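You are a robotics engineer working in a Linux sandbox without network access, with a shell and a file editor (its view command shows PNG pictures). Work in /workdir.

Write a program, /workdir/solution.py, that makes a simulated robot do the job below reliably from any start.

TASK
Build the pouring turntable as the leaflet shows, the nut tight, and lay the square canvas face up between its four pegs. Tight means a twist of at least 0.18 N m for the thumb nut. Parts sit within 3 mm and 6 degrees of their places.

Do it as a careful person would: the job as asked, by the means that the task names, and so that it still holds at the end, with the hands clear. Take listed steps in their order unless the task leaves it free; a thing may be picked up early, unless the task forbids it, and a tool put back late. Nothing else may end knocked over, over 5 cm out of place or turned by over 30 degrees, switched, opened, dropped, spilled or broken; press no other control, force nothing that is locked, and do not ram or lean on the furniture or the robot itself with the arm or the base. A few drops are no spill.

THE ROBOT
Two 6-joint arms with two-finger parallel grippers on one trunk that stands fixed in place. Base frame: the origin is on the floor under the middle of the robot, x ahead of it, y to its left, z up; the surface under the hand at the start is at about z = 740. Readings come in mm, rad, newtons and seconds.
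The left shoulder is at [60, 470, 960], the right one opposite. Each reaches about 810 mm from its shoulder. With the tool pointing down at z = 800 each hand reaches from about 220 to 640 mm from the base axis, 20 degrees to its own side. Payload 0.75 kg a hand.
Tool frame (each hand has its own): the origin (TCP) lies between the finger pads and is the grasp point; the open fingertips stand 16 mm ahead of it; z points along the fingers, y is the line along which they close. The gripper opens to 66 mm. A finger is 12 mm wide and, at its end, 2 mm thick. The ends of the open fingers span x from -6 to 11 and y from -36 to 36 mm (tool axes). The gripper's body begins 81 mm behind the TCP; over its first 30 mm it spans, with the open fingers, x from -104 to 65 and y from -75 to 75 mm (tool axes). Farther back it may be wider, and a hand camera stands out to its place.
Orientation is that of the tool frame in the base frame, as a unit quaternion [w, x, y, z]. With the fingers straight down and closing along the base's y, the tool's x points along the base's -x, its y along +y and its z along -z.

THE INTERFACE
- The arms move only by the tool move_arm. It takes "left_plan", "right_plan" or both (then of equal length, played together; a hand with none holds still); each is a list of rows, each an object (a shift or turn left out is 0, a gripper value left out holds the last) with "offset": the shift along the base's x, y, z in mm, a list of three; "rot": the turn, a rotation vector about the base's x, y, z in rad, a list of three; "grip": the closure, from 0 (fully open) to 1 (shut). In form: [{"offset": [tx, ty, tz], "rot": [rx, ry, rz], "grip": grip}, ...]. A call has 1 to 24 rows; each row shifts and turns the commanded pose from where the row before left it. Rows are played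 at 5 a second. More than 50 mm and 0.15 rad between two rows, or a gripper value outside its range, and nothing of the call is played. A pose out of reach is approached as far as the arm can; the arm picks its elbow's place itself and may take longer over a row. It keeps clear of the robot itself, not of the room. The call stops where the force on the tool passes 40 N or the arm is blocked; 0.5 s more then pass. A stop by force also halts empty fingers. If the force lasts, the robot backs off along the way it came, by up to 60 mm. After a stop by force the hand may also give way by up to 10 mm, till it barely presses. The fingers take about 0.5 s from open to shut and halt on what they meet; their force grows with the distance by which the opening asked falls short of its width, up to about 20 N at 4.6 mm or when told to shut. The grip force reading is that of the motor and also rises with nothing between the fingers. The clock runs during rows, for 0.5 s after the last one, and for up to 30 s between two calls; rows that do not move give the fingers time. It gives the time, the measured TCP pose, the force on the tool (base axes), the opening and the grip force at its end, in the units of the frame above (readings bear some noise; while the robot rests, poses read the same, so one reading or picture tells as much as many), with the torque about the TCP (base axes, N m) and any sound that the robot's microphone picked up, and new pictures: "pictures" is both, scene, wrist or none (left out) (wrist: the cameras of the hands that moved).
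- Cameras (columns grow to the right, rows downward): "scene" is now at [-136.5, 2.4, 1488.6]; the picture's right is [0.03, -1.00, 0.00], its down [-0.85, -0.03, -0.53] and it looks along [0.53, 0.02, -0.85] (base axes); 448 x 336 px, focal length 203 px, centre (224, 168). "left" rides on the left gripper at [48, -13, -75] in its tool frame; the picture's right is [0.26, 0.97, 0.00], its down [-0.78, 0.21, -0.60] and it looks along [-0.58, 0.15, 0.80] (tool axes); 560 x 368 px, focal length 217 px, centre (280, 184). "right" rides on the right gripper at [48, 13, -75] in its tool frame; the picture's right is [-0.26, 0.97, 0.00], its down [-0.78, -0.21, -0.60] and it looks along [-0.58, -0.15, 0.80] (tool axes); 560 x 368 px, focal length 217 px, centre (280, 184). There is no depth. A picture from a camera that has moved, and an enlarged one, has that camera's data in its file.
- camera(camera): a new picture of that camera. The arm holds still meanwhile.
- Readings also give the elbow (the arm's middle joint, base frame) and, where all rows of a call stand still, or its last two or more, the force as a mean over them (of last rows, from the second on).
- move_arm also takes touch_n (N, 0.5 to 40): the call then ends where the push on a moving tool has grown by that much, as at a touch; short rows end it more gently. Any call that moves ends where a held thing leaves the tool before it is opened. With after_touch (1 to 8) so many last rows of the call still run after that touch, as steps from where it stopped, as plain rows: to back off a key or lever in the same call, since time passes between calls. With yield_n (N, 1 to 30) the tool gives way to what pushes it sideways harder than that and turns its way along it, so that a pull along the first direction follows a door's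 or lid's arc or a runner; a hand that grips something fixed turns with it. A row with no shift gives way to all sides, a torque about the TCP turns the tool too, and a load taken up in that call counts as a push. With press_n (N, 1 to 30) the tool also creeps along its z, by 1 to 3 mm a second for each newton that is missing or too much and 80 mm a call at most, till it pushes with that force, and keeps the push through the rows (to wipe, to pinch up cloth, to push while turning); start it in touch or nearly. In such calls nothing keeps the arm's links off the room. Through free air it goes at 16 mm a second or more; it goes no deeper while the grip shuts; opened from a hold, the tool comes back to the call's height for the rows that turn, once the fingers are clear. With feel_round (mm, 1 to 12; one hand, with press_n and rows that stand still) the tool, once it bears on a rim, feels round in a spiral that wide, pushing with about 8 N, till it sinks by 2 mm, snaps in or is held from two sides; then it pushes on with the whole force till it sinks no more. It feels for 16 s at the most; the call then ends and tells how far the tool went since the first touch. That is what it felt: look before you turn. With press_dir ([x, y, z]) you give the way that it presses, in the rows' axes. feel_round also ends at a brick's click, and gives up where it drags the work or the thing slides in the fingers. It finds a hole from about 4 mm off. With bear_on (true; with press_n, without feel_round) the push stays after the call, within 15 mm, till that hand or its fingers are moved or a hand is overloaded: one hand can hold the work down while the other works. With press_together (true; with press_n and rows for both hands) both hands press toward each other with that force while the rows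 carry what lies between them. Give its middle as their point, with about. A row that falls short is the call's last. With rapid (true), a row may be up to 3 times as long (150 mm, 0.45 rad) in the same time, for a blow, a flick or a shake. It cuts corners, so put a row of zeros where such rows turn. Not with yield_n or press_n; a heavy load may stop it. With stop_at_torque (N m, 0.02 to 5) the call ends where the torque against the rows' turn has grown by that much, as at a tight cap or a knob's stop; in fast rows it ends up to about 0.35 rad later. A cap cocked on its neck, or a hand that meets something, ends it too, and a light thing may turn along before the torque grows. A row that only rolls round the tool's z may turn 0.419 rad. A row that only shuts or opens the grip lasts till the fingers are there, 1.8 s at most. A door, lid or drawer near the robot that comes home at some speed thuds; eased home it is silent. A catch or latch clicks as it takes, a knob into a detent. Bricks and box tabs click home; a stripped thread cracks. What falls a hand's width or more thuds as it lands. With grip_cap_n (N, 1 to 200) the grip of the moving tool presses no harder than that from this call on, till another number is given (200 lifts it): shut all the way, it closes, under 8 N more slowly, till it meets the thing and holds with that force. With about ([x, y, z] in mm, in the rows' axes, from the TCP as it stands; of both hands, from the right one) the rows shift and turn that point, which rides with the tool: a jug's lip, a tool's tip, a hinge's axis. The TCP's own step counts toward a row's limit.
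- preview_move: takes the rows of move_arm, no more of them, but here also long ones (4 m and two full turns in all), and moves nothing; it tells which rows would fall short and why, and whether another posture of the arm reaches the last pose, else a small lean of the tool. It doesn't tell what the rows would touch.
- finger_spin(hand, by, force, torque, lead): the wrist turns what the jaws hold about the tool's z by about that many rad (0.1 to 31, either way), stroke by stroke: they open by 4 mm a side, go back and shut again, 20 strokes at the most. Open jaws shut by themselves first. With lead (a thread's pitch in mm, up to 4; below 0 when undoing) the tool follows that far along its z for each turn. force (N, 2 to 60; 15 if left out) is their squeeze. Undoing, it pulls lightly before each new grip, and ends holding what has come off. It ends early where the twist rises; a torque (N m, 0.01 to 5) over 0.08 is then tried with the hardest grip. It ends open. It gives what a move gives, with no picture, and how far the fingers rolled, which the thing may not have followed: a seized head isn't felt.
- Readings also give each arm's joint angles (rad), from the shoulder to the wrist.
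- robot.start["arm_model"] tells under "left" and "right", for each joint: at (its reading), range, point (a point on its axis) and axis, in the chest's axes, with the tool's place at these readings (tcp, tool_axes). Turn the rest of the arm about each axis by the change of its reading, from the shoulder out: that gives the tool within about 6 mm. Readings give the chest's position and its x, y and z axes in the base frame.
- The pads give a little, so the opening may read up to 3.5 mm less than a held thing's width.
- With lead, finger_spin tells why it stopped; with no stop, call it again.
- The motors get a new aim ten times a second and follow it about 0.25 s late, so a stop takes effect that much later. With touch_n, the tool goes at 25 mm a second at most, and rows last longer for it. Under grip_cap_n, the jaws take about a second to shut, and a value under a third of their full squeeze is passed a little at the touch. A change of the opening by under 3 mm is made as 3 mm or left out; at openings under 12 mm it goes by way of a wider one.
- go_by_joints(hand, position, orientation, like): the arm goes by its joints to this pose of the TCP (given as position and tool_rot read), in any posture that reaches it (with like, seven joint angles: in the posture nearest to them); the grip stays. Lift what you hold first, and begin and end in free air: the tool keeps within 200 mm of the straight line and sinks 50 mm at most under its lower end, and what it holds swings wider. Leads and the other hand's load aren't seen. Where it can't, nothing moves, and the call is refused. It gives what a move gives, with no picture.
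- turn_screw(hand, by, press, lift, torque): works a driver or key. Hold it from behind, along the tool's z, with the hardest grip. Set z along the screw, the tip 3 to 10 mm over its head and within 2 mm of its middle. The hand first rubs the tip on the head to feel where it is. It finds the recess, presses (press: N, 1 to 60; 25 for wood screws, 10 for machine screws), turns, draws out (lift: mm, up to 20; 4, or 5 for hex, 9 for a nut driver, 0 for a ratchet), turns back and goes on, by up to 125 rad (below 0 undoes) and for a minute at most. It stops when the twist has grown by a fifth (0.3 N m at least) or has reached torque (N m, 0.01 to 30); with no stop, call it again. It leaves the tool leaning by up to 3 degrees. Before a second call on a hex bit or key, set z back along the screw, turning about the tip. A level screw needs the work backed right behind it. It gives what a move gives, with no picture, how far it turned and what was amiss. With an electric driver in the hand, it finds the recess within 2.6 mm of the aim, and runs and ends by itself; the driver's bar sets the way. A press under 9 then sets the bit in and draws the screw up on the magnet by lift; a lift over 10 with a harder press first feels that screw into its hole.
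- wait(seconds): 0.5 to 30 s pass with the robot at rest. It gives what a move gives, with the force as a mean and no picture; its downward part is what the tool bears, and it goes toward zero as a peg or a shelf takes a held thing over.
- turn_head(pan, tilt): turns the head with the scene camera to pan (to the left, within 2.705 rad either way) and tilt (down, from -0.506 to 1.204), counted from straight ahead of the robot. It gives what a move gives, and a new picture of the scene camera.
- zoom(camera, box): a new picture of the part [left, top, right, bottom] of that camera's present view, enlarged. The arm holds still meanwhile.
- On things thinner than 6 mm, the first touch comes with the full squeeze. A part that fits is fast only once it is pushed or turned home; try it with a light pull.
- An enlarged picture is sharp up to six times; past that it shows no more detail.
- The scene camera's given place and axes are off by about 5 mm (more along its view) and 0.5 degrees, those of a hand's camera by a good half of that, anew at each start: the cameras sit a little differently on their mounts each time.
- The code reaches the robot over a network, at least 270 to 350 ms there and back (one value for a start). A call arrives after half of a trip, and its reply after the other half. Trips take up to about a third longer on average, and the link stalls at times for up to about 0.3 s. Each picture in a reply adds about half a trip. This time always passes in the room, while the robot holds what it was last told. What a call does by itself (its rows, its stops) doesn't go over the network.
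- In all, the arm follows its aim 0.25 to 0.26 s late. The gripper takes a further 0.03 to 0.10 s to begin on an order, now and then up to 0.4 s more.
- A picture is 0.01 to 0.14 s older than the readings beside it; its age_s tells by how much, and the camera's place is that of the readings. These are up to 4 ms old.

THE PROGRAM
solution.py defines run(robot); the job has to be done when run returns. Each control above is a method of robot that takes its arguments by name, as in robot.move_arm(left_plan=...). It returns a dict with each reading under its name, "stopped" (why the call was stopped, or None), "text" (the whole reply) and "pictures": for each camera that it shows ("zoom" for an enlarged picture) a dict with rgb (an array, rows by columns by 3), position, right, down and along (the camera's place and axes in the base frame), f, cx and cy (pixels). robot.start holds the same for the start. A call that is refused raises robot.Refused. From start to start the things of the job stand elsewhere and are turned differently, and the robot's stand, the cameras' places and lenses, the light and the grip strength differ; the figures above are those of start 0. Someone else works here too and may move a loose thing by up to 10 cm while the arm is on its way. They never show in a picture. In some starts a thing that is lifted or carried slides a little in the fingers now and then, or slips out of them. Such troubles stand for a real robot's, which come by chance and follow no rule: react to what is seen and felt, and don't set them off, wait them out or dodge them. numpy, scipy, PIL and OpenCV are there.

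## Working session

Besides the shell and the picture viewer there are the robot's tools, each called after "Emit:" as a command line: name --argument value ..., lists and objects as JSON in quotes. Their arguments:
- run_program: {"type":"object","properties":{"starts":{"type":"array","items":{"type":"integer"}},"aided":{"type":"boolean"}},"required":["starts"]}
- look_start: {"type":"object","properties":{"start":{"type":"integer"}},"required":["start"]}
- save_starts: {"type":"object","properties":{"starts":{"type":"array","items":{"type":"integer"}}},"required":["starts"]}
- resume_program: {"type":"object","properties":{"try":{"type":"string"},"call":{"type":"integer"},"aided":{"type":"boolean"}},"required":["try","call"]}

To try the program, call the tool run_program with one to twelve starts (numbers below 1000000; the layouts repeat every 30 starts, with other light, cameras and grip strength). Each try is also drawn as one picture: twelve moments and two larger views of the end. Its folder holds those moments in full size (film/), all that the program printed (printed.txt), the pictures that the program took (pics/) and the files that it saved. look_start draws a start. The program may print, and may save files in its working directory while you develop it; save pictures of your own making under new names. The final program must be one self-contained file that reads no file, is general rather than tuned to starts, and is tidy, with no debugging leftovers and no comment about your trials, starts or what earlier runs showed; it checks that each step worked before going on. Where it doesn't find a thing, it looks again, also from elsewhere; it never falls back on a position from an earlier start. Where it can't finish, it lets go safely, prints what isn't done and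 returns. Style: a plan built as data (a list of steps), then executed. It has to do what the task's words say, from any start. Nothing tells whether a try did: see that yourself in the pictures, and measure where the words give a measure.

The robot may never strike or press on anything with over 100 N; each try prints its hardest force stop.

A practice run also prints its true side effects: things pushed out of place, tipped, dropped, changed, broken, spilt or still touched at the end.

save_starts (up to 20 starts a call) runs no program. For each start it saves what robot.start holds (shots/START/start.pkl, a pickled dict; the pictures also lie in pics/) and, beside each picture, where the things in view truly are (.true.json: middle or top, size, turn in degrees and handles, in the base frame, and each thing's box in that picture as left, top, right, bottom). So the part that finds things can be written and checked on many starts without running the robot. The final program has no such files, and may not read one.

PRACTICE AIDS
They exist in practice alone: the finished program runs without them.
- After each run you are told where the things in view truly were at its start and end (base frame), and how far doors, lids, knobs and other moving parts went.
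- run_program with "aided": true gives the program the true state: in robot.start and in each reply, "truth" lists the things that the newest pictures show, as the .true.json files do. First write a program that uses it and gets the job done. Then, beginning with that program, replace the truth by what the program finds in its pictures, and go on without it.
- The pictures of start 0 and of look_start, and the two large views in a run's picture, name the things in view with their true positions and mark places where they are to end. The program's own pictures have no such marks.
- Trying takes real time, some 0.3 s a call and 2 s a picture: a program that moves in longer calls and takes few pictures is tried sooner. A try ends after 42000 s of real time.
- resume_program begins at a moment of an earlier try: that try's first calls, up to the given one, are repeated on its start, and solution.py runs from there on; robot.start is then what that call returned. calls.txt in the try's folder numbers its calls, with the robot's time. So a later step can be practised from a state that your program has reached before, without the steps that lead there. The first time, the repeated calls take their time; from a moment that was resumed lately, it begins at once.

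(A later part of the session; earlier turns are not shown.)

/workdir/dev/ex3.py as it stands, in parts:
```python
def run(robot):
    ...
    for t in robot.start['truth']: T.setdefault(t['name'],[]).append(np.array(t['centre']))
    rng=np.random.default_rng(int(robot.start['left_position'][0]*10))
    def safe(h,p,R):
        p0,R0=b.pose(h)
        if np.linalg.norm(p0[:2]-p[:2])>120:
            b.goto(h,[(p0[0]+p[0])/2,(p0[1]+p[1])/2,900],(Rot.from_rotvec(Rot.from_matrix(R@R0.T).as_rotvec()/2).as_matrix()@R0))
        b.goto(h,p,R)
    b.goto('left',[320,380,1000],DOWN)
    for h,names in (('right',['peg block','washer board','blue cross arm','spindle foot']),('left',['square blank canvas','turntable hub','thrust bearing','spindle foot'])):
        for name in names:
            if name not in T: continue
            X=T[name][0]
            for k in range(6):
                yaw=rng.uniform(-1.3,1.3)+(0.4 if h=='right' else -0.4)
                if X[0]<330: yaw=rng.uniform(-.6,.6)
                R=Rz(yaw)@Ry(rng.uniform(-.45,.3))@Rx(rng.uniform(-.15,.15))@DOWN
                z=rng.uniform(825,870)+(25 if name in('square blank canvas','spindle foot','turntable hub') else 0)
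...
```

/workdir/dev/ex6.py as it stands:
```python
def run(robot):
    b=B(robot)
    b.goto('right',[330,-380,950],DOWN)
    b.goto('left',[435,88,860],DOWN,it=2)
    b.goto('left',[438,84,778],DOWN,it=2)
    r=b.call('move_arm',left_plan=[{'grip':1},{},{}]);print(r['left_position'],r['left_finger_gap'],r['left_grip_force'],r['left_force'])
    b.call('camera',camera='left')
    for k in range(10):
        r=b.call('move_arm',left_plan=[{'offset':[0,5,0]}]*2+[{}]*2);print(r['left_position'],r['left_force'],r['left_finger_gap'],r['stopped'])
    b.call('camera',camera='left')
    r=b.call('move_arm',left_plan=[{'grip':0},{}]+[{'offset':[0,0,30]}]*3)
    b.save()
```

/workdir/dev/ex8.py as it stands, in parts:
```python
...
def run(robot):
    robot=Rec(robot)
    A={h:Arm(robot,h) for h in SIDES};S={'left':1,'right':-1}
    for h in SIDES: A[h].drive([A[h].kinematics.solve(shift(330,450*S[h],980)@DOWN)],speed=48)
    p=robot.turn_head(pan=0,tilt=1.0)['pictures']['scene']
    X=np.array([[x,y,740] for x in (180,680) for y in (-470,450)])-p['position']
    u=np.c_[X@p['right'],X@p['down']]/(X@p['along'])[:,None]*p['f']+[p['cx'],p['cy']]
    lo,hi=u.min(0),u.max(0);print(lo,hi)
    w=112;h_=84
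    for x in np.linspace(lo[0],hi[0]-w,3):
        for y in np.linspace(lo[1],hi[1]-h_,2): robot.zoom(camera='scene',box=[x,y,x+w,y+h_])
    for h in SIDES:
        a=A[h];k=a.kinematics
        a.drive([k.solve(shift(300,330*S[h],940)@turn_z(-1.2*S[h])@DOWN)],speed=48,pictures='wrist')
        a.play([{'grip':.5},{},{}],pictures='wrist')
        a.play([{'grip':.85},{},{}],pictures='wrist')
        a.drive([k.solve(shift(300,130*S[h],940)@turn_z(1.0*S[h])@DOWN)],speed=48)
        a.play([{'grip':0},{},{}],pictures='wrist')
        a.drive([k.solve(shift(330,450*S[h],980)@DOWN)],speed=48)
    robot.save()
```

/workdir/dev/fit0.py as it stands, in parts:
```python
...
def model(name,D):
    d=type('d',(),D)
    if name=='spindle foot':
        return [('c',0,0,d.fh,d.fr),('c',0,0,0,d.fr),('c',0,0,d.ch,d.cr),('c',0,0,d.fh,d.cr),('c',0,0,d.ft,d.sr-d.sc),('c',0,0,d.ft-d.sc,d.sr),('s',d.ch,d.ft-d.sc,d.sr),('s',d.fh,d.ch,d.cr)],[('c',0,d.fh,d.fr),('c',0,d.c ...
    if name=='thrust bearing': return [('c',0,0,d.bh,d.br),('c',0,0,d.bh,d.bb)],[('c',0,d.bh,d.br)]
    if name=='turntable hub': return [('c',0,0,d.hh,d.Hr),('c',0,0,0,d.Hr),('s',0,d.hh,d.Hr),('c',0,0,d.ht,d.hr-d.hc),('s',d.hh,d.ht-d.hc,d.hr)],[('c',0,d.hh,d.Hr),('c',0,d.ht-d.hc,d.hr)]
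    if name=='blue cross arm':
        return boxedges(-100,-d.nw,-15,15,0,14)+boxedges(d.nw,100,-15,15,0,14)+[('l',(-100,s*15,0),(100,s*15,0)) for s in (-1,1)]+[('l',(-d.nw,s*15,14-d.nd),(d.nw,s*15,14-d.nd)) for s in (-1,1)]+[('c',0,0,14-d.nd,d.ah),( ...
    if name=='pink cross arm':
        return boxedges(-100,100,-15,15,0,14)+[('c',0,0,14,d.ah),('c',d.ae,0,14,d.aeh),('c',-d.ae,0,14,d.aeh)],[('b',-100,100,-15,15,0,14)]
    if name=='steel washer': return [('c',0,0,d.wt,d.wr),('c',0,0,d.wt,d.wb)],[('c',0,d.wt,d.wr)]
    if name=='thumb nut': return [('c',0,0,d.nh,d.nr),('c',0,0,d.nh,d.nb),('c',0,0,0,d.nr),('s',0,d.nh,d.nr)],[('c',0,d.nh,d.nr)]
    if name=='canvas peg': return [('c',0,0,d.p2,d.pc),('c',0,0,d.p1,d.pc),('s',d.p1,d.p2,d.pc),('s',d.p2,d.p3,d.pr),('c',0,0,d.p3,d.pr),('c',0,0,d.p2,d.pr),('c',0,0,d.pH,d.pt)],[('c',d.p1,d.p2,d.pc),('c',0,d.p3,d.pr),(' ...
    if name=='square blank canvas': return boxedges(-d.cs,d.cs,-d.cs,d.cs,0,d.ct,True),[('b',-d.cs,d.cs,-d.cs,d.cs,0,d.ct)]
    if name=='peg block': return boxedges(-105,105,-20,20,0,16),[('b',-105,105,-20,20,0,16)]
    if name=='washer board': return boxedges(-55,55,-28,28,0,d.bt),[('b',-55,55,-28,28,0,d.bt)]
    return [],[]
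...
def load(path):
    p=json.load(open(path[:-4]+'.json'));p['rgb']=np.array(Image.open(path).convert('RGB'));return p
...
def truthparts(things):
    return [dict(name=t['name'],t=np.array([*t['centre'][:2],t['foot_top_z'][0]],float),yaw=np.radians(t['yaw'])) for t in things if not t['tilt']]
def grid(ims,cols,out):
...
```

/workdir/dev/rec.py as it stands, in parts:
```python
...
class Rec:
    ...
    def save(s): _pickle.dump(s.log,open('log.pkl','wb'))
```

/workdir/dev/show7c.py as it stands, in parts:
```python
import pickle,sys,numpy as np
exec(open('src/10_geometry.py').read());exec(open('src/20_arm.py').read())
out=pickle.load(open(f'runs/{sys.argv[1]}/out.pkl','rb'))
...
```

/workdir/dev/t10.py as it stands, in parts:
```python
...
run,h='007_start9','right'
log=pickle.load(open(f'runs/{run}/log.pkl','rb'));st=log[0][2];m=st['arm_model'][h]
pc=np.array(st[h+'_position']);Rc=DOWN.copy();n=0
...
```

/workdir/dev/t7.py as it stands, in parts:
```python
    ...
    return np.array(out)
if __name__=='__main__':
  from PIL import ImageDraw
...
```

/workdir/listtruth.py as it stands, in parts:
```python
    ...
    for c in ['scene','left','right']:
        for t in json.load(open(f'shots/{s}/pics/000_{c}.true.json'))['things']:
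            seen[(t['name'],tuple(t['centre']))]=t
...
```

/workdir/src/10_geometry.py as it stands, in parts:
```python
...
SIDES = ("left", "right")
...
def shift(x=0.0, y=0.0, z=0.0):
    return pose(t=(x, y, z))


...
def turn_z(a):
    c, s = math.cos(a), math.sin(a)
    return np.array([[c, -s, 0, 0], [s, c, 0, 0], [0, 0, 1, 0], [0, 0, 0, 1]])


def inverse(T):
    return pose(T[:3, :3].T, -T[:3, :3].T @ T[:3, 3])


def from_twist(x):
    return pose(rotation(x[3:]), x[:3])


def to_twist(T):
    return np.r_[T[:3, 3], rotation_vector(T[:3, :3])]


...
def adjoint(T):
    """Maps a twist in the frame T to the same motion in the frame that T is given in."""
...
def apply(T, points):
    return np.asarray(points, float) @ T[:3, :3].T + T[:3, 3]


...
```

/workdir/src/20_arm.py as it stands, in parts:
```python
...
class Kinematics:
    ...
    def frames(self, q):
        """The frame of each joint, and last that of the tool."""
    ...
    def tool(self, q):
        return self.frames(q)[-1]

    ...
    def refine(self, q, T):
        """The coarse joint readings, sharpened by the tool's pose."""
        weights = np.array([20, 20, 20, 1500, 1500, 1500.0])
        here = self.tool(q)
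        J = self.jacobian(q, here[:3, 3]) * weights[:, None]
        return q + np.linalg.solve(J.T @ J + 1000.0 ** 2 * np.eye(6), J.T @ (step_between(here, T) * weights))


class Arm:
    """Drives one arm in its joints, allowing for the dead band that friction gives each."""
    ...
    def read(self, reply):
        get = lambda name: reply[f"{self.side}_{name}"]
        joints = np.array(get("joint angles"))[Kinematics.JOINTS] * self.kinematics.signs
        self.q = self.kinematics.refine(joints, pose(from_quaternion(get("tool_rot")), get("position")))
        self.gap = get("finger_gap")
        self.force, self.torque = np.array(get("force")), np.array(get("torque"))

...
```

View /workdir/pics/m.png

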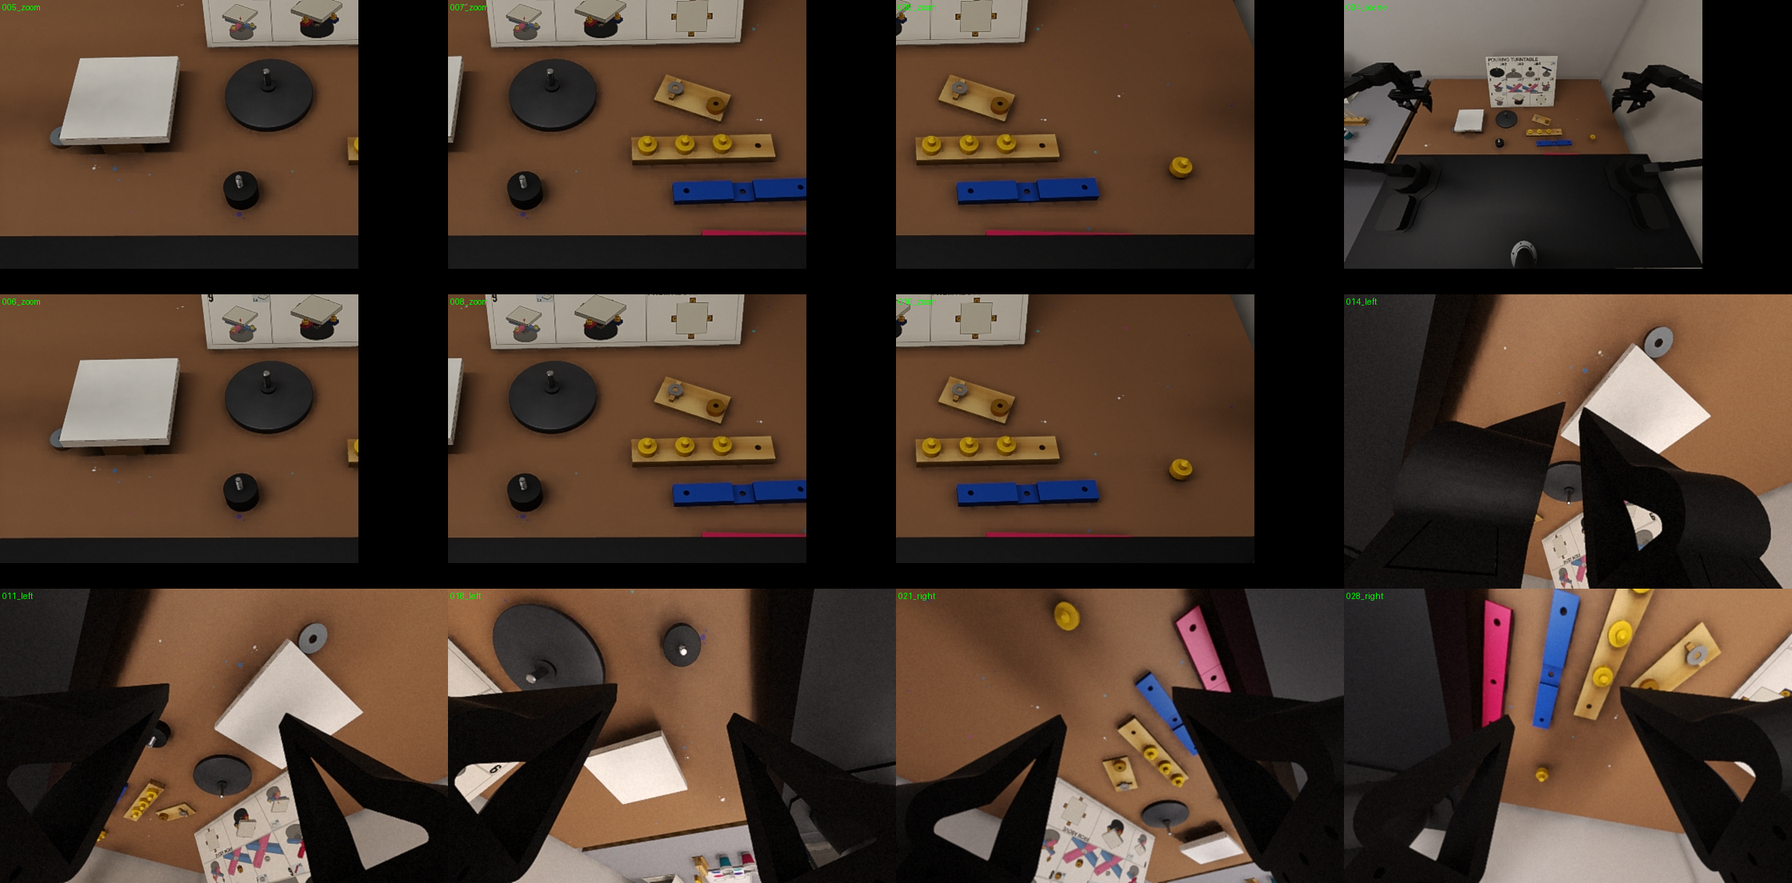

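```bash
cd /workdir && cat > src/30_shapes.py <<'E'
# ---------------------------------------------------------------- shapes

@dataclass
class Circle:
    radius: float
    z: float
    x: float = 0.0

    @property
    def length(self):
        return 2 * math.pi * self.radius

    def sample(self, s, eye):
        c, n = np.cos(2 * np.pi * s), np.sin(2 * np.pi * s)
        return np.c_[self.x + self.radius * c, self.radius * n, 0 * s + self.z], np.c_[-n, c, 0 * s]


@dataclass
class Line:
    a: tuple
    b: tuple

    @property
    def length(self):
        return math.dist(self.a, self.b)

    def sample(self, s, eye):
        along = np.subtract(self.b, self.a)
        return self.a + np.outer(s, along), np.tile(along / self.length, (len(s), 1))


@dataclass
class Cylinder:
    """An upright cylinder; as an edge, its two flanks."""
    radius: float
    low: float
    high: float

    @property
    def length(self):
        return 2 * (self.high - self.low)

    def sample(self, s, eye):
        half = math.acos(min(1.0, self.radius / max(math.hypot(eye[0], eye[1]), 1e-6)))
        angle = math.atan2(eye[1], eye[0]) + half * (-1.0) ** np.arange(len(s))
        points = np.c_[self.radius * np.cos(angle), self.radius * np.sin(angle),
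                       self.low + s * (self.high - self.low)]
        return points, np.tile([0, 0, 1.0], (len(s), 1))

    def hides(self, points, rays, grow):
        with np.errstate(all="ignore"):
            a, b = ((z - points[:, 2]) / rays[:, 2] for z in (self.low - grow, self.high + grow))
            rr, rp = (rays[:, :2] ** 2).sum(1), (rays[:, :2] * points[:, :2]).sum(1)
            root = np.sqrt(rp ** 2 - rr * ((points[:, :2] ** 2).sum(1) - (self.radius + grow) ** 2))
            enter = np.maximum(np.minimum(a, b), (-rp - root) / rr)
            leave = np.minimum(np.maximum(a, b), (-rp + root) / rr)
            return np.maximum(enter, 0) < np.minimum(leave, 1)

    def distance(self, points):
        out = np.c_[np.hypot(points[:, 0], points[:, 1]) - self.radius,
                    np.maximum(self.low - points[:, 2], points[:, 2] - self.high)]
        return np.linalg.norm(np.maximum(out, 0), axis=1) + np.minimum(out.max(1), 0)


class Convex:
    """The points p with normal . p <= offset for each of its faces."""

    def __init__(self, faces):
        faces = np.array(faces, float)
        faces /= np.linalg.norm(faces[:, :3], axis=1)[:, None]
        self.normals, self.offsets = faces[:, :3], faces[:, 3]

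    def hides(self, points, rays, grow):
        rate = rays @ self.normals.T
        rate[np.abs(rate) < 1e-9] = 1e-9
        cross = (self.offsets + grow - points @ self.normals.T) / rate
        return np.where(rate < 0, cross, 0).max(1).clip(0) < np.where(rate > 0, cross, 1).min(1).clip(None, 1)

    def distance(self, points):
        return (points @ self.normals.T - self.offsets).max(1)


def box(x0, x1, y0, y1, z0, z1):
    return Convex([(-1, 0, 0, -x0), (1, 0, 0, x1), (0, -1, 0, -y0), (0, 1, 0, y1),
                   (0, 0, -1, -z0), (0, 0, 1, z1)])


def rectangle(x0, x1, y0, y1, z):
    corners = [(x0, y0, z), (x1, y0, z), (x1, y1, z), (x0, y1, z), (x0, y0, z)]
    return [Line(a, b) for a, b in itertools.pairwise(corners)]


@dataclass
class Shape:
    """A thing in its own frame, whose origin lies in the middle of its underside."""
    edges: list
    solids: list
    colour: str = ""
    face: tuple = ()        # the face that shows the colour: half length, half width, height
    inner: float = 0.0      # within this radius that face shows something else
    period: float = 0.0     # the turn after which it looks the same; 0 for a round thing
    height: float = 0.0

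    @property
    def radius(self):
        return math.hypot(*self.face[:2]) if self.period else self.face[0]

    def covers(self, x, y, grow=0.0):
        """Which places lie on the face, widened by grow."""
        if self.period:
            return (np.abs(x) <= self.face[0] + grow) & (np.abs(y) <= self.face[1] + grow)
        return np.hypot(x, y) <= self.face[0] + grow


def slab(half_length, half_width, height, colour, period=math.pi):
    extent = (-half_length, half_length, -half_width, half_width)
    return Shape(rectangle(*extent, height), [box(*extent, 0, height)], colour,
                 (half_length, half_width, height), period=period, height=height)


def ring(radius, height, bore, colour, flanks=True):
    body = Cylinder(radius, 0, height)
    edges = [Circle(radius, height), Circle(bore, height)] + ([Circle(radius, 0), body] if flanks else [])
    return Shape(edges, [body], colour, (radius, radius, height), bore, height=height)


HOLE_REACH = 82.0       # from the middle of a cross arm to its end holes
END_HOLES = [Circle(4.3, 14, x) for x in (-HOLE_REACH, HOLE_REACH)]

SHAPES = {
    "foot": Shape([Circle(70, 10), Circle(70, 0), Circle(12, 24), Circle(12, 10), Cylinder(12, 10, 24),
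                   Cylinder(5, 24, 60.5), Circle(5, 60.5), Circle(3.5, 62)],
                  [Cylinder(70, 0, 10), Cylinder(12, 10, 24), Cylinder(5, 24, 60.5), Cylinder(3.5, 60.5, 62)],
                  "dark", (70, 70, 10), 14, height=62),
    "bearing": ring(17.5, 11, 5.3, "grey", flanks=False),
    "hub": Shape([Circle(24, 28), Circle(24, 0), Cylinder(24, 0, 28), Cylinder(4, 28, 50), Circle(3, 51)],
                 [Cylinder(24, 0, 28), Cylinder(4, 28, 50)], "dark", (24, 24, 28), 6, height=51),
    "blue arm": Shape(rectangle(-100, -15.6, -15, 15, 14) + rectangle(15.6, 100, -15, 15, 14) + END_HOLES
                      + [Circle(4.5, 6.7)] + [Line((-100, y, 0), (100, y, 0)) for y in (-15, 15)]
                      + [Line((-15.6, y, 6.7), (15.6, y, 6.7)) for y in (-15, 15)],
                      [box(-100, -15.6, -15, 15, 0, 14), box(15.6, 100, -15, 15, 0, 14),
                       box(-16, 16, -15, 15, 0, 6.7)], "blue", (100, 15, 14), 6, math.pi, 14),
    "pink arm": Shape(rectangle(-100, 100, -15, 15, 14) + END_HOLES + [Circle(4.5, 14)],
                      [box(-100, 100, -15, 15, 0, 14)], "pink", (100, 15, 14), 6, math.pi, 14),
    "washer": ring(12, 2, 4.3, "grey", flanks=False),
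    "nut": ring(13.5, 11, 4.25, "brass"),
    "peg": Shape([Circle(14, 24), Circle(14, 12), Cylinder(14, 12, 24), Cylinder(6, 24, 34), Circle(6, 34),
                  Circle(6, 24), Circle(2, 38), Cylinder(4, 1, 12)],
                 [Cylinder(14, 12, 24), Cylinder(6, 24, 34), Cylinder(4, 0, 12), Cylinder(2, 34, 38)],
                 "yellow", (14, 14, 24), height=38),
    "canvas": slab(75, 75, 17, "white", math.pi / 2),
    "stand": slab(30, 65, 40, "wood"),
    "peg block": slab(105, 20, 16, "wood"),
    "washer board": slab(55, 28, 8, "wood"),
}


def finger_shape(gap):
    """Both fingers in the tool's frame."""
    edges, solids = [], []
    for s in (-1, 1):
        y = gap / 2
        inner, outer = np.array([-2.5, s * y, 16]), np.array([7.2, s * (y + 1.5), 16])
        edges += [Line(inner, (7.2, s * y, 16)),
                  Line(inner, inner + 25 * np.array([-0.34, s * 0.095, -1])),
                  Line(outer, outer + 25 * np.array([0.2, s * 0.435, -1]))]
        solids.append(Convex([(0, 0, 1, 16), (0, 0, -1, 80), (0, -s, 0, -y),
                              (0, s, 0.435, y + 1.5 + 0.435 * 16),
                              (-1, 0, 0.34, 2.5 + 0.34 * 16), (1, 0, 0.2, 7.2 + 0.2 * 16)]))
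    return Shape(edges, solids, face=(90, 90, 0))


E
cat > src/40_vision.py <<'E'
# ---------------------------------------------------------------- pictures

def camera_pose(picture):
    u, _, v = np.linalg.svd(np.array([picture["right"], picture["down"], picture["along"]], float).T)
    return pose(u @ v, picture["position"])


class View:
    """A picture together with the frame of the camera that took it."""

    def __init__(self, picture, camera):
        self.camera, self.rgb = camera, np.asarray(picture["rgb"], np.float32)
        self.focal, self.centre = picture["f"], np.array([picture["cx"], picture["cy"]]) - 0.5
        self.size = np.array(self.rgb.shape[1::-1])
        self.smooth = cv2.GaussianBlur(self.rgb, (0, 0), 0.8)
        self.cache = {}

    def project(self, points):
        """Pixels of points that are given in the camera's frame."""
        return self.centre + self.focal * points[:, :2] / np.maximum(points[:, 2:], 1.0)

    def shows(self, points, border=4):
        pixels = self.project(points)
        return (points[:, 2] > 20) & (pixels > border).all(1) & (pixels < self.size - 1 - border).all(1)

    def slopes(self, blur):
        if blur not in self.cache:
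            image = cv2.GaussianBlur(self.rgb, (0, 0), blur) * blur / 8
            gx, gy = cv2.Sobel(image, -1, 1, 0), cv2.Sobel(image, -1, 0, 1)
            self.cache[blur] = np.dstack([(gx * gx).sum(2), (gx * gy).sum(2), (gy * gy).sum(2)])
        return self.cache[blur]

    def edge_support(self, pixels, normals, blur):
        """How well each set of pixels lies on edges that run across the normals."""
        x, y = np.moveaxis(np.clip(np.rint(pixels), 0, self.size - 1).astype(int), -1, 0)
        g = self.slopes(blur)[y, x]
        across = (g * np.c_[normals[:, 0] ** 2, 2 * normals.prod(1), normals[:, 1] ** 2]).sum(-1)
        along = g[..., 0] + g[..., 2] - across
        strength = np.maximum(np.sqrt(np.abs(across)) - np.sqrt(np.abs(along)), 0)
        return (strength / (strength + 6)).mean(-1)

    def nearest_edges(self, pixels, normals, spread):
        """The distance along each normal to the likeliest edge, and its weight."""
        steps = np.arange(-int(3 * spread + 3), int(3 * spread + 3) + 0.1, 0.5)
        tangents = np.c_[normals[:, 1], -normals[:, 0]]
        profile = 0
        for aside in (-1.5, 0, 1.5):
            at = ((pixels + aside * tangents)[:, None] + steps[:, None] * normals[:, None]).astype(np.float32)
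            profile = profile + cv2.remap(self.smooth, at[..., 0], at[..., 1], cv2.INTER_LINEAR,
                                          borderMode=cv2.BORDER_REPLICATE) / 3
        slope = np.linalg.norm(profile[:, 2:] - profile[:, :-2], axis=2)
        a, b, c = slope[:, :-2], slope[:, 1:-1], slope[:, 2:]
        peak = (b >= a) & (b > c) & (b > 2)
        distance = steps[2:-2] + 0.25 * (a - c) / np.minimum(a - 2 * b + c, -1e-6) * peak
        weight = peak * b / (b + 6) * np.exp(-0.5 * (distance / spread) ** 2)
        best = np.arange(len(pixels)), weight.argmax(1)
        return distance[best], weight[best]


E
cat > src/50_world.py <<'E'
# ---------------------------------------------------------------- the estimate of the world

class Frame:
    """A pose, known up to a twist in its own axes, that rides on a parent frame."""

    def __init__(self, world, parent, local, spread):
        self.world, self.parent, self.local = world, parent, local
        self.slots = world.add(self, spread)

    @property
    def pose(self):
        return self.local if self.parent is None else self.parent.pose @ self.local

    def jacobian(self):
        """How the frame moves, as a twist in the base frame, with each entry of the filter."""
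        J = np.zeros((6, len(self.world.covariance))) if self.parent is None else self.parent.jacobian()
        J[:, self.slots] += adjoint(self.pose)
        return J

    def correct(self, change):
        self.local = self.local @ from_twist(change)


class Flange:
    """Where an arm truly ends: its base is shifted and its joints read off by fixed amounts."""

    def __init__(self, world, arm):
        self.world, self.arm, self.local = world, arm, np.zeros(9)
        self.slots = world.add(self, [5, 5, 5, 0.012, 0.015, 0.025, 0.045, 0.045, 0.05])
        self.key = self.known = None

    def state(self):
        key = (self.arm.q.tobytes(), self.local.tobytes())
        if key != self.key:
            q, base = self.arm.q + self.local[3:], self.local[:3]
            self.key = key
            self.known = pose(t=base) @ self.arm.kinematics.tool(q), self.arm.kinematics.jacobian(q, -base)
        return self.known

    @property
    def pose(self):
        return self.state()[0]

    def jacobian(self):
        J = np.zeros((6, len(self.world.covariance)))
        J[:, self.slots] = np.c_[np.eye(6)[:, :3], self.state()[1]]
        return J

    def correct(self, change):
        self.local = self.local + change


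class Thing(Frame):
    def __init__(self, world, name, shape, parent=None):
        super().__init__(world, parent, np.eye(4), np.zeros(6))
        self.name, self.shape, self.known = name, shape, parent is not None


@dataclass
class Match:
    """How a thing's model fits a picture."""
    score: float = 0.0
    seen: float = 0.0       # the share of its edges that is in view
    surprise: float = 0.0   # how far it is from where it was expected, in standard deviations
    good: bool = False

    def __bool__(self):
        return self.good


class World:
    """The Kalman filter over all frames."""

    def __init__(self):
        self.frames, self.things, self.covariance = [], [], np.zeros((0, 0))

    def add(self, frame, spread):
        old = len(self.covariance)
        self.covariance = np.pad(self.covariance, (0, len(spread)))
        self.covariance[old:, old:] = np.diag(np.square(spread))
        self.frames.append(frame)
        if isinstance(frame, Thing):
            self.things.append(frame)
        return slice(old, old + len(spread))

    def loosen(self, frame, spread, axes=None):
        """Adds doubt about a frame; axes is the pose, in that frame, in which spread is meant."""
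        A = np.eye(len(spread)) if axes is None else adjoint(axes)
        self.covariance[frame.slots, frame.slots] += A @ np.diag(np.square(spread)) @ A.T

    def put(self, thing, parent, local, spread, axes=None):
        """Gives a thing a new place, forgetting the old one."""
        thing.parent, thing.local, thing.known = parent, local, True
        self.covariance[thing.slots] = self.covariance[:, thing.slots] = 0
        self.loosen(thing, spread, axes)

    def hand_over(self, thing, parent):
        """Lets a thing ride on another frame from where it is."""
        T, J = thing.pose, thing.jacobian()
        F = np.eye(len(self.covariance))
        F[thing.slots] = adjoint(inverse(T)) @ (J if parent is None else J - parent.jacobian())
        self.covariance = F @ self.covariance @ F.T
        thing.parent, thing.local = parent, T if parent is None else inverse(parent.pose) @ T

    def fade(self, frame, spread, keep):
        """Lets a frame's estimate fade toward none, with that spread."""
        frame.local = from_twist(keep * to_twist(frame.local))
        self.covariance[frame.slots] *= keep
        self.covariance[:, frame.slots] *= keep
        self.loosen(frame, np.array(spread) * math.sqrt(1 - keep ** 2))

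    def snapshot(self):
        return [frame.local for frame in self.frames]

    def restore(self, snapshot, change=None):
        for frame, local in zip(self.frames, snapshot):
            frame.local = local
            if change is not None:
                frame.correct(change[frame.slots])

    @staticmethod
    def relative(thing, other):
        """How the thing moves against another frame, in its own axes, with each entry of the filter."""
        return adjoint(inverse(thing.pose)) @ (thing.jacobian() - other.jacobian())

    def in_sight(self, view, points, skip=None):
        """Which points of the base frame are in the picture and not behind something."""
        camera = view.camera.pose
        visible = view.shows(apply(inverse(camera), points))
        for other in self.things:
            if other is skip or not other.known or not visible.any():
                continue
            back = inverse(other.pose)
            near, eye = apply(back, points[visible]), apply(back, camera[:3, 3])
            rays = eye - near
            share = np.clip(-(near * rays).sum(1) / (rays * rays).sum(1), 0, 1)
            if np.linalg.norm(near + share[:, None] * rays, axis=1).min() > other.shape.radius + other.shape.height:
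                continue
            grow = 1.0 if other.name == "fingers" else -0.12
            visible[visible] = ~np.any([solid.hides(near, rays, grow) for solid in other.shape.solids], 0)
        return visible

    def outline(self, view, thing):
        """Points and tangents of the thing's edges that should be seen, and their share of all."""
        T = thing.pose
        eye = apply(inverse(T), view.camera.pose[:3, 3])
        density = view.focal / max(np.linalg.norm(eye), 30) / 4
        counts = [int(np.clip(edge.length * density, 4, 70)) for edge in thing.shape.edges]
        samples = [edge.sample((np.arange(n) + 0.5) / n, eye) for edge, n in zip(thing.shape.edges, counts)]
        points, tangents = (np.vstack(part) for part in zip(*samples))
        if thing.name == "fingers":
            facing = np.ones(len(points), bool)
        else:
            facing = ~np.any([solid.hides(points, eye - points, -0.12) for solid in thing.shape.solids], 0)
        points, tangents = points[facing], tangents[facing]
        visible = self.in_sight(view, apply(T, points), skip=thing)
        return points[visible], tangents[visible], visible.mean() if len(points) else 0.0

    @staticmethod
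    def linearise(view, M, points, tangents):
        """Pixels and normals of edge points, and how the pixels move with a twist of the thing."""
        at = apply(M, points)
        lens = np.zeros((len(at), 2, 3))
        lens[:, 0, 0] = lens[:, 1, 1] = 1
        lens[:, :, 2] = -at[:, :2] / at[:, 2:]
        lens = lens * (view.focal / at[:, 2])[:, None, None] @ M[:3, :3]
        along = np.einsum("nij,nj->ni", lens, tangents)
        normals = np.c_[-along[:, 1], along[:, 0]] / (np.linalg.norm(along, axis=1)[:, None] + 1e-9)
        motion = np.concatenate([lens, np.cross(points[:, None], lens)], axis=2)
        return view.project(at), normals, motion, np.einsum("ni,nij->nj", normals, motion)

    @staticmethod
    def sweep(view, pixels, normals, motion, rows, doubt):
        """Searches the likely twists on a grid; gives the best and the grid's step in pixels."""
        values, vectors = np.linalg.eigh(doubt)
        root = vectors * np.sqrt(np.maximum(values, 0))
        _, spreads, ways = np.linalg.svd(rows @ root / math.sqrt(len(rows)), full_matrices=False)
        if spreads[0] < 1.5:
            return None, 0.0
        step = 1.5
        while np.prod(2 * np.floor(3.2 * spreads / step) + 1) > 6000:
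            step *= 1.25
        ranges = [np.arange(-n, n + 1) * step / max(s, 1e-9)
                  for s, n in zip(spreads, np.floor(3.2 * spreads / step))]
        grid = np.stack(np.meshgrid(*ranges), -1).reshape(-1, len(ranges))
        grid = grid[np.linalg.norm(grid, axis=1) < 3.6]
        twists = grid @ ways @ root.T
        some = np.linspace(0, len(pixels) - 1, min(len(pixels), 120)).astype(int)
        moved = pixels[some] + np.einsum("nij,kj->kni", motion[some], twists)
        support = view.edge_support(moved, normals[some], min(6, max(1, round(step * 0.6))))
        return twists[(support - 0.006 * (grid ** 2).sum(1)).argmax()], step

    def fit(self, view, thing, search=None, commit=True):
        """Fits the thing's edges to a picture and, if they fit, learns from it.

        search is the spread of the search in the thing's axes, if not that of the filter.
        """
        points, tangents, seen = self.outline(view, thing)
        if len(points) < 12 or seen < 0.2:
            return Match()
        eye = apply(inverse(thing.pose), view.camera.pose[:3, 3])
        pixel = np.linalg.norm(eye) / view.focal
        size = min(thing.shape.radius, 40)
        slack = np.diag([0.05 ** 2 + (0.15 * pixel) ** 2] * 3 + [(0.1 / size) ** 2 + (0.3 * pixel / size) ** 2] * 3)
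        slack[:3, :3] += np.outer(eye, eye) * ((0.02 ** 2 + (0.15 * pixel) ** 2) / size ** 2)
        before, P = self.snapshot(), self.covariance
        change, own = np.zeros(len(P)), np.zeros(6)
        H = self.relative(thing, view.camera)
        doubt = H @ P @ H.T + slack if search is None else np.diag(np.square(search))
        spreads, sweeps = [2.5, 1.8, 1.3, 1.0, 1.0], 3
        while spreads:
            M = inverse(view.camera.pose) @ thing.pose @ from_twist(own)
            pixels, normals, motion, rows = self.linearise(view, M, points, tangents)
            twist, step = self.sweep(view, pixels, normals, motion, rows, doubt) if sweeps else (None, 0)
            if twist is not None:
                information = rows.T @ rows / len(rows) / (0.4 * step) ** 2
                pull = information @ twist
                doubt = doubt @ np.linalg.inv(np.eye(6) + information / 4 @ doubt)
                sweeps -= 1
            else:
                sweeps, spread = 0, spreads.pop(0)
                distance, weight = view.nearest_edges(pixels, normals, spread)
                information = rows.T @ (rows * weight[:, None]) / spread ** 2
                pull = rows.T @ (weight * distance) / spread ** 2
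            H = self.relative(thing, view.camera)
            prior = H @ P @ H.T + slack
            gain = np.linalg.inv(np.eye(6) + information @ prior)
            push = gain @ (pull + information @ (H @ change + own))
            change, own = P @ H.T @ push, slack @ push
            self.restore(before, change)
            if sweeps or len(spreads) == 3:
                points, tangents, seen = self.outline(view, thing)
                if len(points) < 12:
                    self.restore(before)
                    return Match()
        match = Match(float(weight.mean()), seen, math.sqrt(max(push @ prior @ push, 0)))
        match.good = match.score > 0.33 and match.surprise < 6 and self.has_colour(view, thing)
        if match.good and commit:
            P = P - P @ H.T @ gain @ information @ H @ P
            self.covariance = (P + P.T) / 2
        else:
            self.restore(before)
        return match

    def has_colour(self, view, thing):
        return True


E
cat > dev/v1.py <<'E'
import pickle,json,glob,sys,time
from PIL import Image
for f in ('10_geometry','20_arm','30_shapes','40_vision','50_world'): exec(open(f'src/{f}.py').read())
np.set_printoptions(linewidth=200,suppress=True,precision=2)
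def loadlog(run):
    log=pickle.load(open(f'runs/{run}/log.pkl','rb'))
    files=sorted(f for f in glob.glob(f'runs/{run}/pics/*.png') if '/000_' not in f);i=0
    for name,kw,r in log[1:]:
        for c,p in r.get('pictures',{}).items():
            if 'rgb' not in p: p['rgb']=np.array(Image.open(files[i]).convert('RGB'))
            p['file']=files[i];i+=1
    return log
def overlay(w,view,things,s=1):
    im=cv2.resize(view.rgb.astype(np.uint8),None,fx=s,fy=s,interpolation=cv2.INTER_CUBIC)
    for t in things:
        if not t.known: continue
        P,T,seen=w.outline(view,t)
        if len(P)<2: continue
        u,n,_,_=w.linearise(view,inverse(view.camera.pose)@t.pose,P,T);d,ww=view.nearest_edges(u,n,1.2)
        for a,b in zip(u,ww): cv2.circle(im,(int(round((a[0]+.5)*s-.5)),int(round((a[1]+.5)*s-.5))),0 if s<2 else 1,(0,255,0) if b>.25 else (255,0,0),-1)
    return im
def grid(ims,cols,out='pics/m.png'):
    H=max(i.shape[0] for i in ims);W=max(i.shape[1] for i in ims);M=np.zeros((H*((len(ims)+cols-1)//cols),W*cols,3),np.uint8)
    for i,im in enumerate(ims): M[i//cols*H:i//cols*H+im.shape[0],i%cols*W:i%cols*W+im.shape[1]]=im
    Image.fromarray(M).save(out)
NAMES={'spindle foot':'foot','square blank canvas':'canvas','blue cross arm':'blue arm','pink cross arm':'pink arm','peg block':'peg block','washer board':'washer board','turntable hub':'hub','thrust bearing':'bearing','canvas peg':'peg','steel washer':'washer','thumb nut':'nut','canvas stand block':'stand'}
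def truth(s):
    seen={}
    for c in ['scene','left','right']:
        for t in json.load(open(f'shots/{s}/pics/000_{c}.true.json'))['things']: seen[(t['name'],tuple(t['centre']))]=t
    return list(seen.values())
if __name__=='__main__':
  ims=[];colours=[]
  for s in map(int,sys.argv[1:]):
    log=loadlog(f'016_start{s}')
    class Rb: start=log[0][2]
    w=World();arms={h:Arm(Rb,h) for h in SIDES};cam={};tool={};fing={};mount={}
    head=Frame(w,None,np.eye(4),np.zeros(6));cam['scene']=Frame(w,head,np.eye(4),[4,4,7,.009,.009,.009])
    for h in SIDES:
        tool[h]=Frame(w,Flange(w,arms[h]),np.eye(4),[1,1,1,.003,.003,.003])
        mount[h]=inverse(arms[h].kinematics.tool(arms[h].q))@camera_pose(Rb.start['pictures'][h])
        cam[h]=Frame(w,tool[h],mount[h],[2.5,2.5,3.5,.006,.006,.006]);fing[h]=Thing(w,'fingers',finger_shape(66),tool[h])
    deck=Thing(w,'deck',Shape([],[box(-400,160,-600,600,700,870)],face=(900,900,0)));deck.known=True
    things=[];tr=truth(s)
    for n in NAMES:
      for t in tr:
        if t['name']==n and not t['tilt']:
            th=Thing(w,NAMES[n],SHAPES[NAMES[n]]);th.true=t;things.append(th)
            w.put(th,None,shift(*t['centre'][:2],t['foot_top_z'][0])@turn_z(np.radians(t['yaw'])),[8,8,.2,.002,.002,.05 if th.shape.period else 0])
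    last={h:arms[h].q for h in SIDES}
    for name,kw,r in log[1:]:
        if 'left_position' in r:
            for h in SIDES:
                arms[h].read(r);fing[h].shape=finger_shape(arms[h].gap)
        for c,p in r.get('pictures',{}).items():
            c=kw.get('camera',c)
            if name=='turn_head': continue
            if c=='scene': head.local=camera_pose(p)
            else:
                a=arms[c];a.q=a.kinematics.refine(a.q,camera_pose(p)@inverse(mount[c]))
                w.fade(tool[c],[1,1,1,.003,.003,.003],math.exp(-np.linalg.norm(a.q-last[c])/3));last[c]=a.q
            v=View(p,cam[c]);t0=time.time();o=[]
            for th in ([fing[c]] if c!='scene' else [])+things:
                if th.name=='stand': continue
                m=w.fit(v,th)
                if m.seen: o.append(f'{th.name[:5]}{"" if m else "!"} {m.score:.2f}/{m.surprise:.1f}')
                if m and th.name!='fingers':
                    g=np.mgrid[-1:1:9j,-1:1:9j].reshape(2,-1).T*th.shape.face[:2]
                    g=g[th.shape.covers(g[:,0],g[:,1],-2)&(np.hypot(*g.T)>th.shape.inner+1.5)]
                    X=apply(th.pose,np.c_[g,0*g[:,0]+th.shape.face[2]]);X=X[w.in_sight(v,X)]
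                    if len(X)>3:
                        u=v.project(apply(inverse(v.camera.pose),X)).round().astype(int)
                        G=np.mgrid[220:600:12j,-450:450:30j,740:740:1j].reshape(3,-1).T;G=G[w.in_sight(v,G)];ug=v.project(apply(inverse(v.camera.pose),G)).round().astype(int)
                        colours.append((s,c,th.name,v.smooth[u[:,1],u[:,0]],np.median(v.smooth[ug[:,1],ug[:,0]],0)))
            if len(sys.argv)==2: print(p['file'][-13:-4],'%.1fs'%(time.time()-t0),', '.join(o))
            if c!='scene' or len(ims)<1: ims.append(overlay(w,v,things+([fing[c]] if c!='scene' else [])))
    print(s,' '.join(f"{th.name[:4]} {th.pose[0,3]-th.true['centre'][0]:.1f},{th.pose[1,3]-th.true['centre'][1]:.1f}" for th in things))
    for h in SIDES: print('  ',h,tool[h].parent.local[:3],np.degrees(tool[h].parent.local[3:]),to_twist(inverse(mount[h])@cam[h].local)*[1,1,1,57,57,57])
  grid(ims[:9],3);pickle.dump(colours,open('dev/colours.pkl','wb'))
E
python3 dev/v1.py 13
```

```text
/005_zoom 0.1s foot 0.61/0.6, canva 0.91/0.8, hub 0.78/1.0
/006_zoom 0.0s foot 0.62/0.4, canva 0.91/0.6, hub 0.78/0.9
/007_zoom 0.2s foot 0.62/0.4, canva 0.91/0.4, blue  0.79/0.6, pink  0.88/0.9, peg b 0.86/0.6, washe 0.85/0.3, hub 0.78/0.8, peg 0.66/0.4, peg 0.68/0.3, peg 0.68/0.3, washe 0.70/0.1, nut 0.71/0.2
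/008_zoom 0.1s foot 0.62/0.3, canva 0.91/0.4, blue  0.80/0.5, pink  0.87/0.4, peg b 0.86/0.6, washe 0.86/0.2, hub 0.78/0.8, peg 0.66/0.4, peg 0.68/0.3, peg 0.68/0.3, washe 0.68/0.2, nut 0.72/0.1
/009_zoom 0.1s blue  0.79/0.4, pink  0.87/0.3, peg b 0.86/0.5, washe 0.85/0.2, peg 0.69/0.3, peg 0.69/0.4, peg 0.68/0.3, peg 0.71/0.4, washe 0.69/0.2, nut 0.73/0.1
/010_zoom 0.1s blue  0.80/0.4, pink  0.87/0.3, peg b 0.86/0.6, washe 0.86/0.2, peg 0.69/0.3, peg 0.66/0.4, peg 0.69/0.2, peg 0.71/0.3, washe 0.69/0.2, nut 0.72/0.1
/011_left 0.1s finge 0.86/0.8, foot 0.68/0.8, canva 0.91/0.6, peg b 0.84/0.7, washe 0.80/0.7, hub 0.76/0.4, peg 0.72/0.6, peg 0.69/0.3, peg 0.68/0.2, nut 0.71/0.3
/013_left 0.0s finge 0.90/0.6, foot 0.65/2.6, canva 0.88/4.0, washe 0.70/1.1
/014_left 0.0s finge 0.91/0.7, canva 0.91/1.8
/018_left 0.1s finge 0.79/0.4, foot 0.60/1.2, canva 0.91/1.9, hub 0.71/1.3
021_right 0.2s finge 0.88/0.9, foot 0.71/1.0, canva 0.90/0.8, blue  0.80/0.9, pink  0.76/3.6, peg b 0.80/1.4, washe 0.82/1.2, peg 0.70/1.6, peg 0.66/1.1, peg 0.68/0.7, peg 0.43/2.2, washe 0.52/0.4, nut 0.73/0.5
022_right 0.1s finge 0.88/0.4, foot 0.62/2.0, blue  0.81/1.1, pink  0.74/5.2, peg b 0.80/1.8, washe 0.64/2.6, peg 0.66/0.7, peg! 0.28/0.4, washe 0.52/0.5, nut 0.62/1.3
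023_right 0.0s finge 0.89/0.5, blue  0.82/1.2, pink  0.79/4.6, peg 0.34/0.6
028_right 0.1s finge 0.80/0.4, blue  0.83/3.0, pink  0.78/4.7, peg b 0.86/2.4, washe 0.87/1.8, peg 0.69/0.5, peg 0.64/0.7, peg 0.64/1.3, washe 0.73/0.7, nut 0.76/0.2
13 foot -0.4,0.2 canv -2.2,0.3 blue -0.6,-0.5 pink -2.8,-0.6 peg  -0.1,-0.4 wash -0.3,1.0 hub -1.5,0.3 peg -0.3,0.0 peg 0.4,0.3 peg -0.1,0.2 peg 0.9,0.0 wash -0.5,0.4 nut 0.5,0.5 stan 0.0,0.0
   left [-2.32 -0.03 -1.53] [ 0.36 -0.05 -0.3  -0.82  0.28 -0.66] [-1.18  0.23  1.98 -0.21  0.1  -0.06]
   right [-2.42 -0.3   3.71] [-0.61  0.53 -0.69  0.24  0.3   0.92] [ 2.65  0.32  0.6   0.32 -0.27 -0.19]
```

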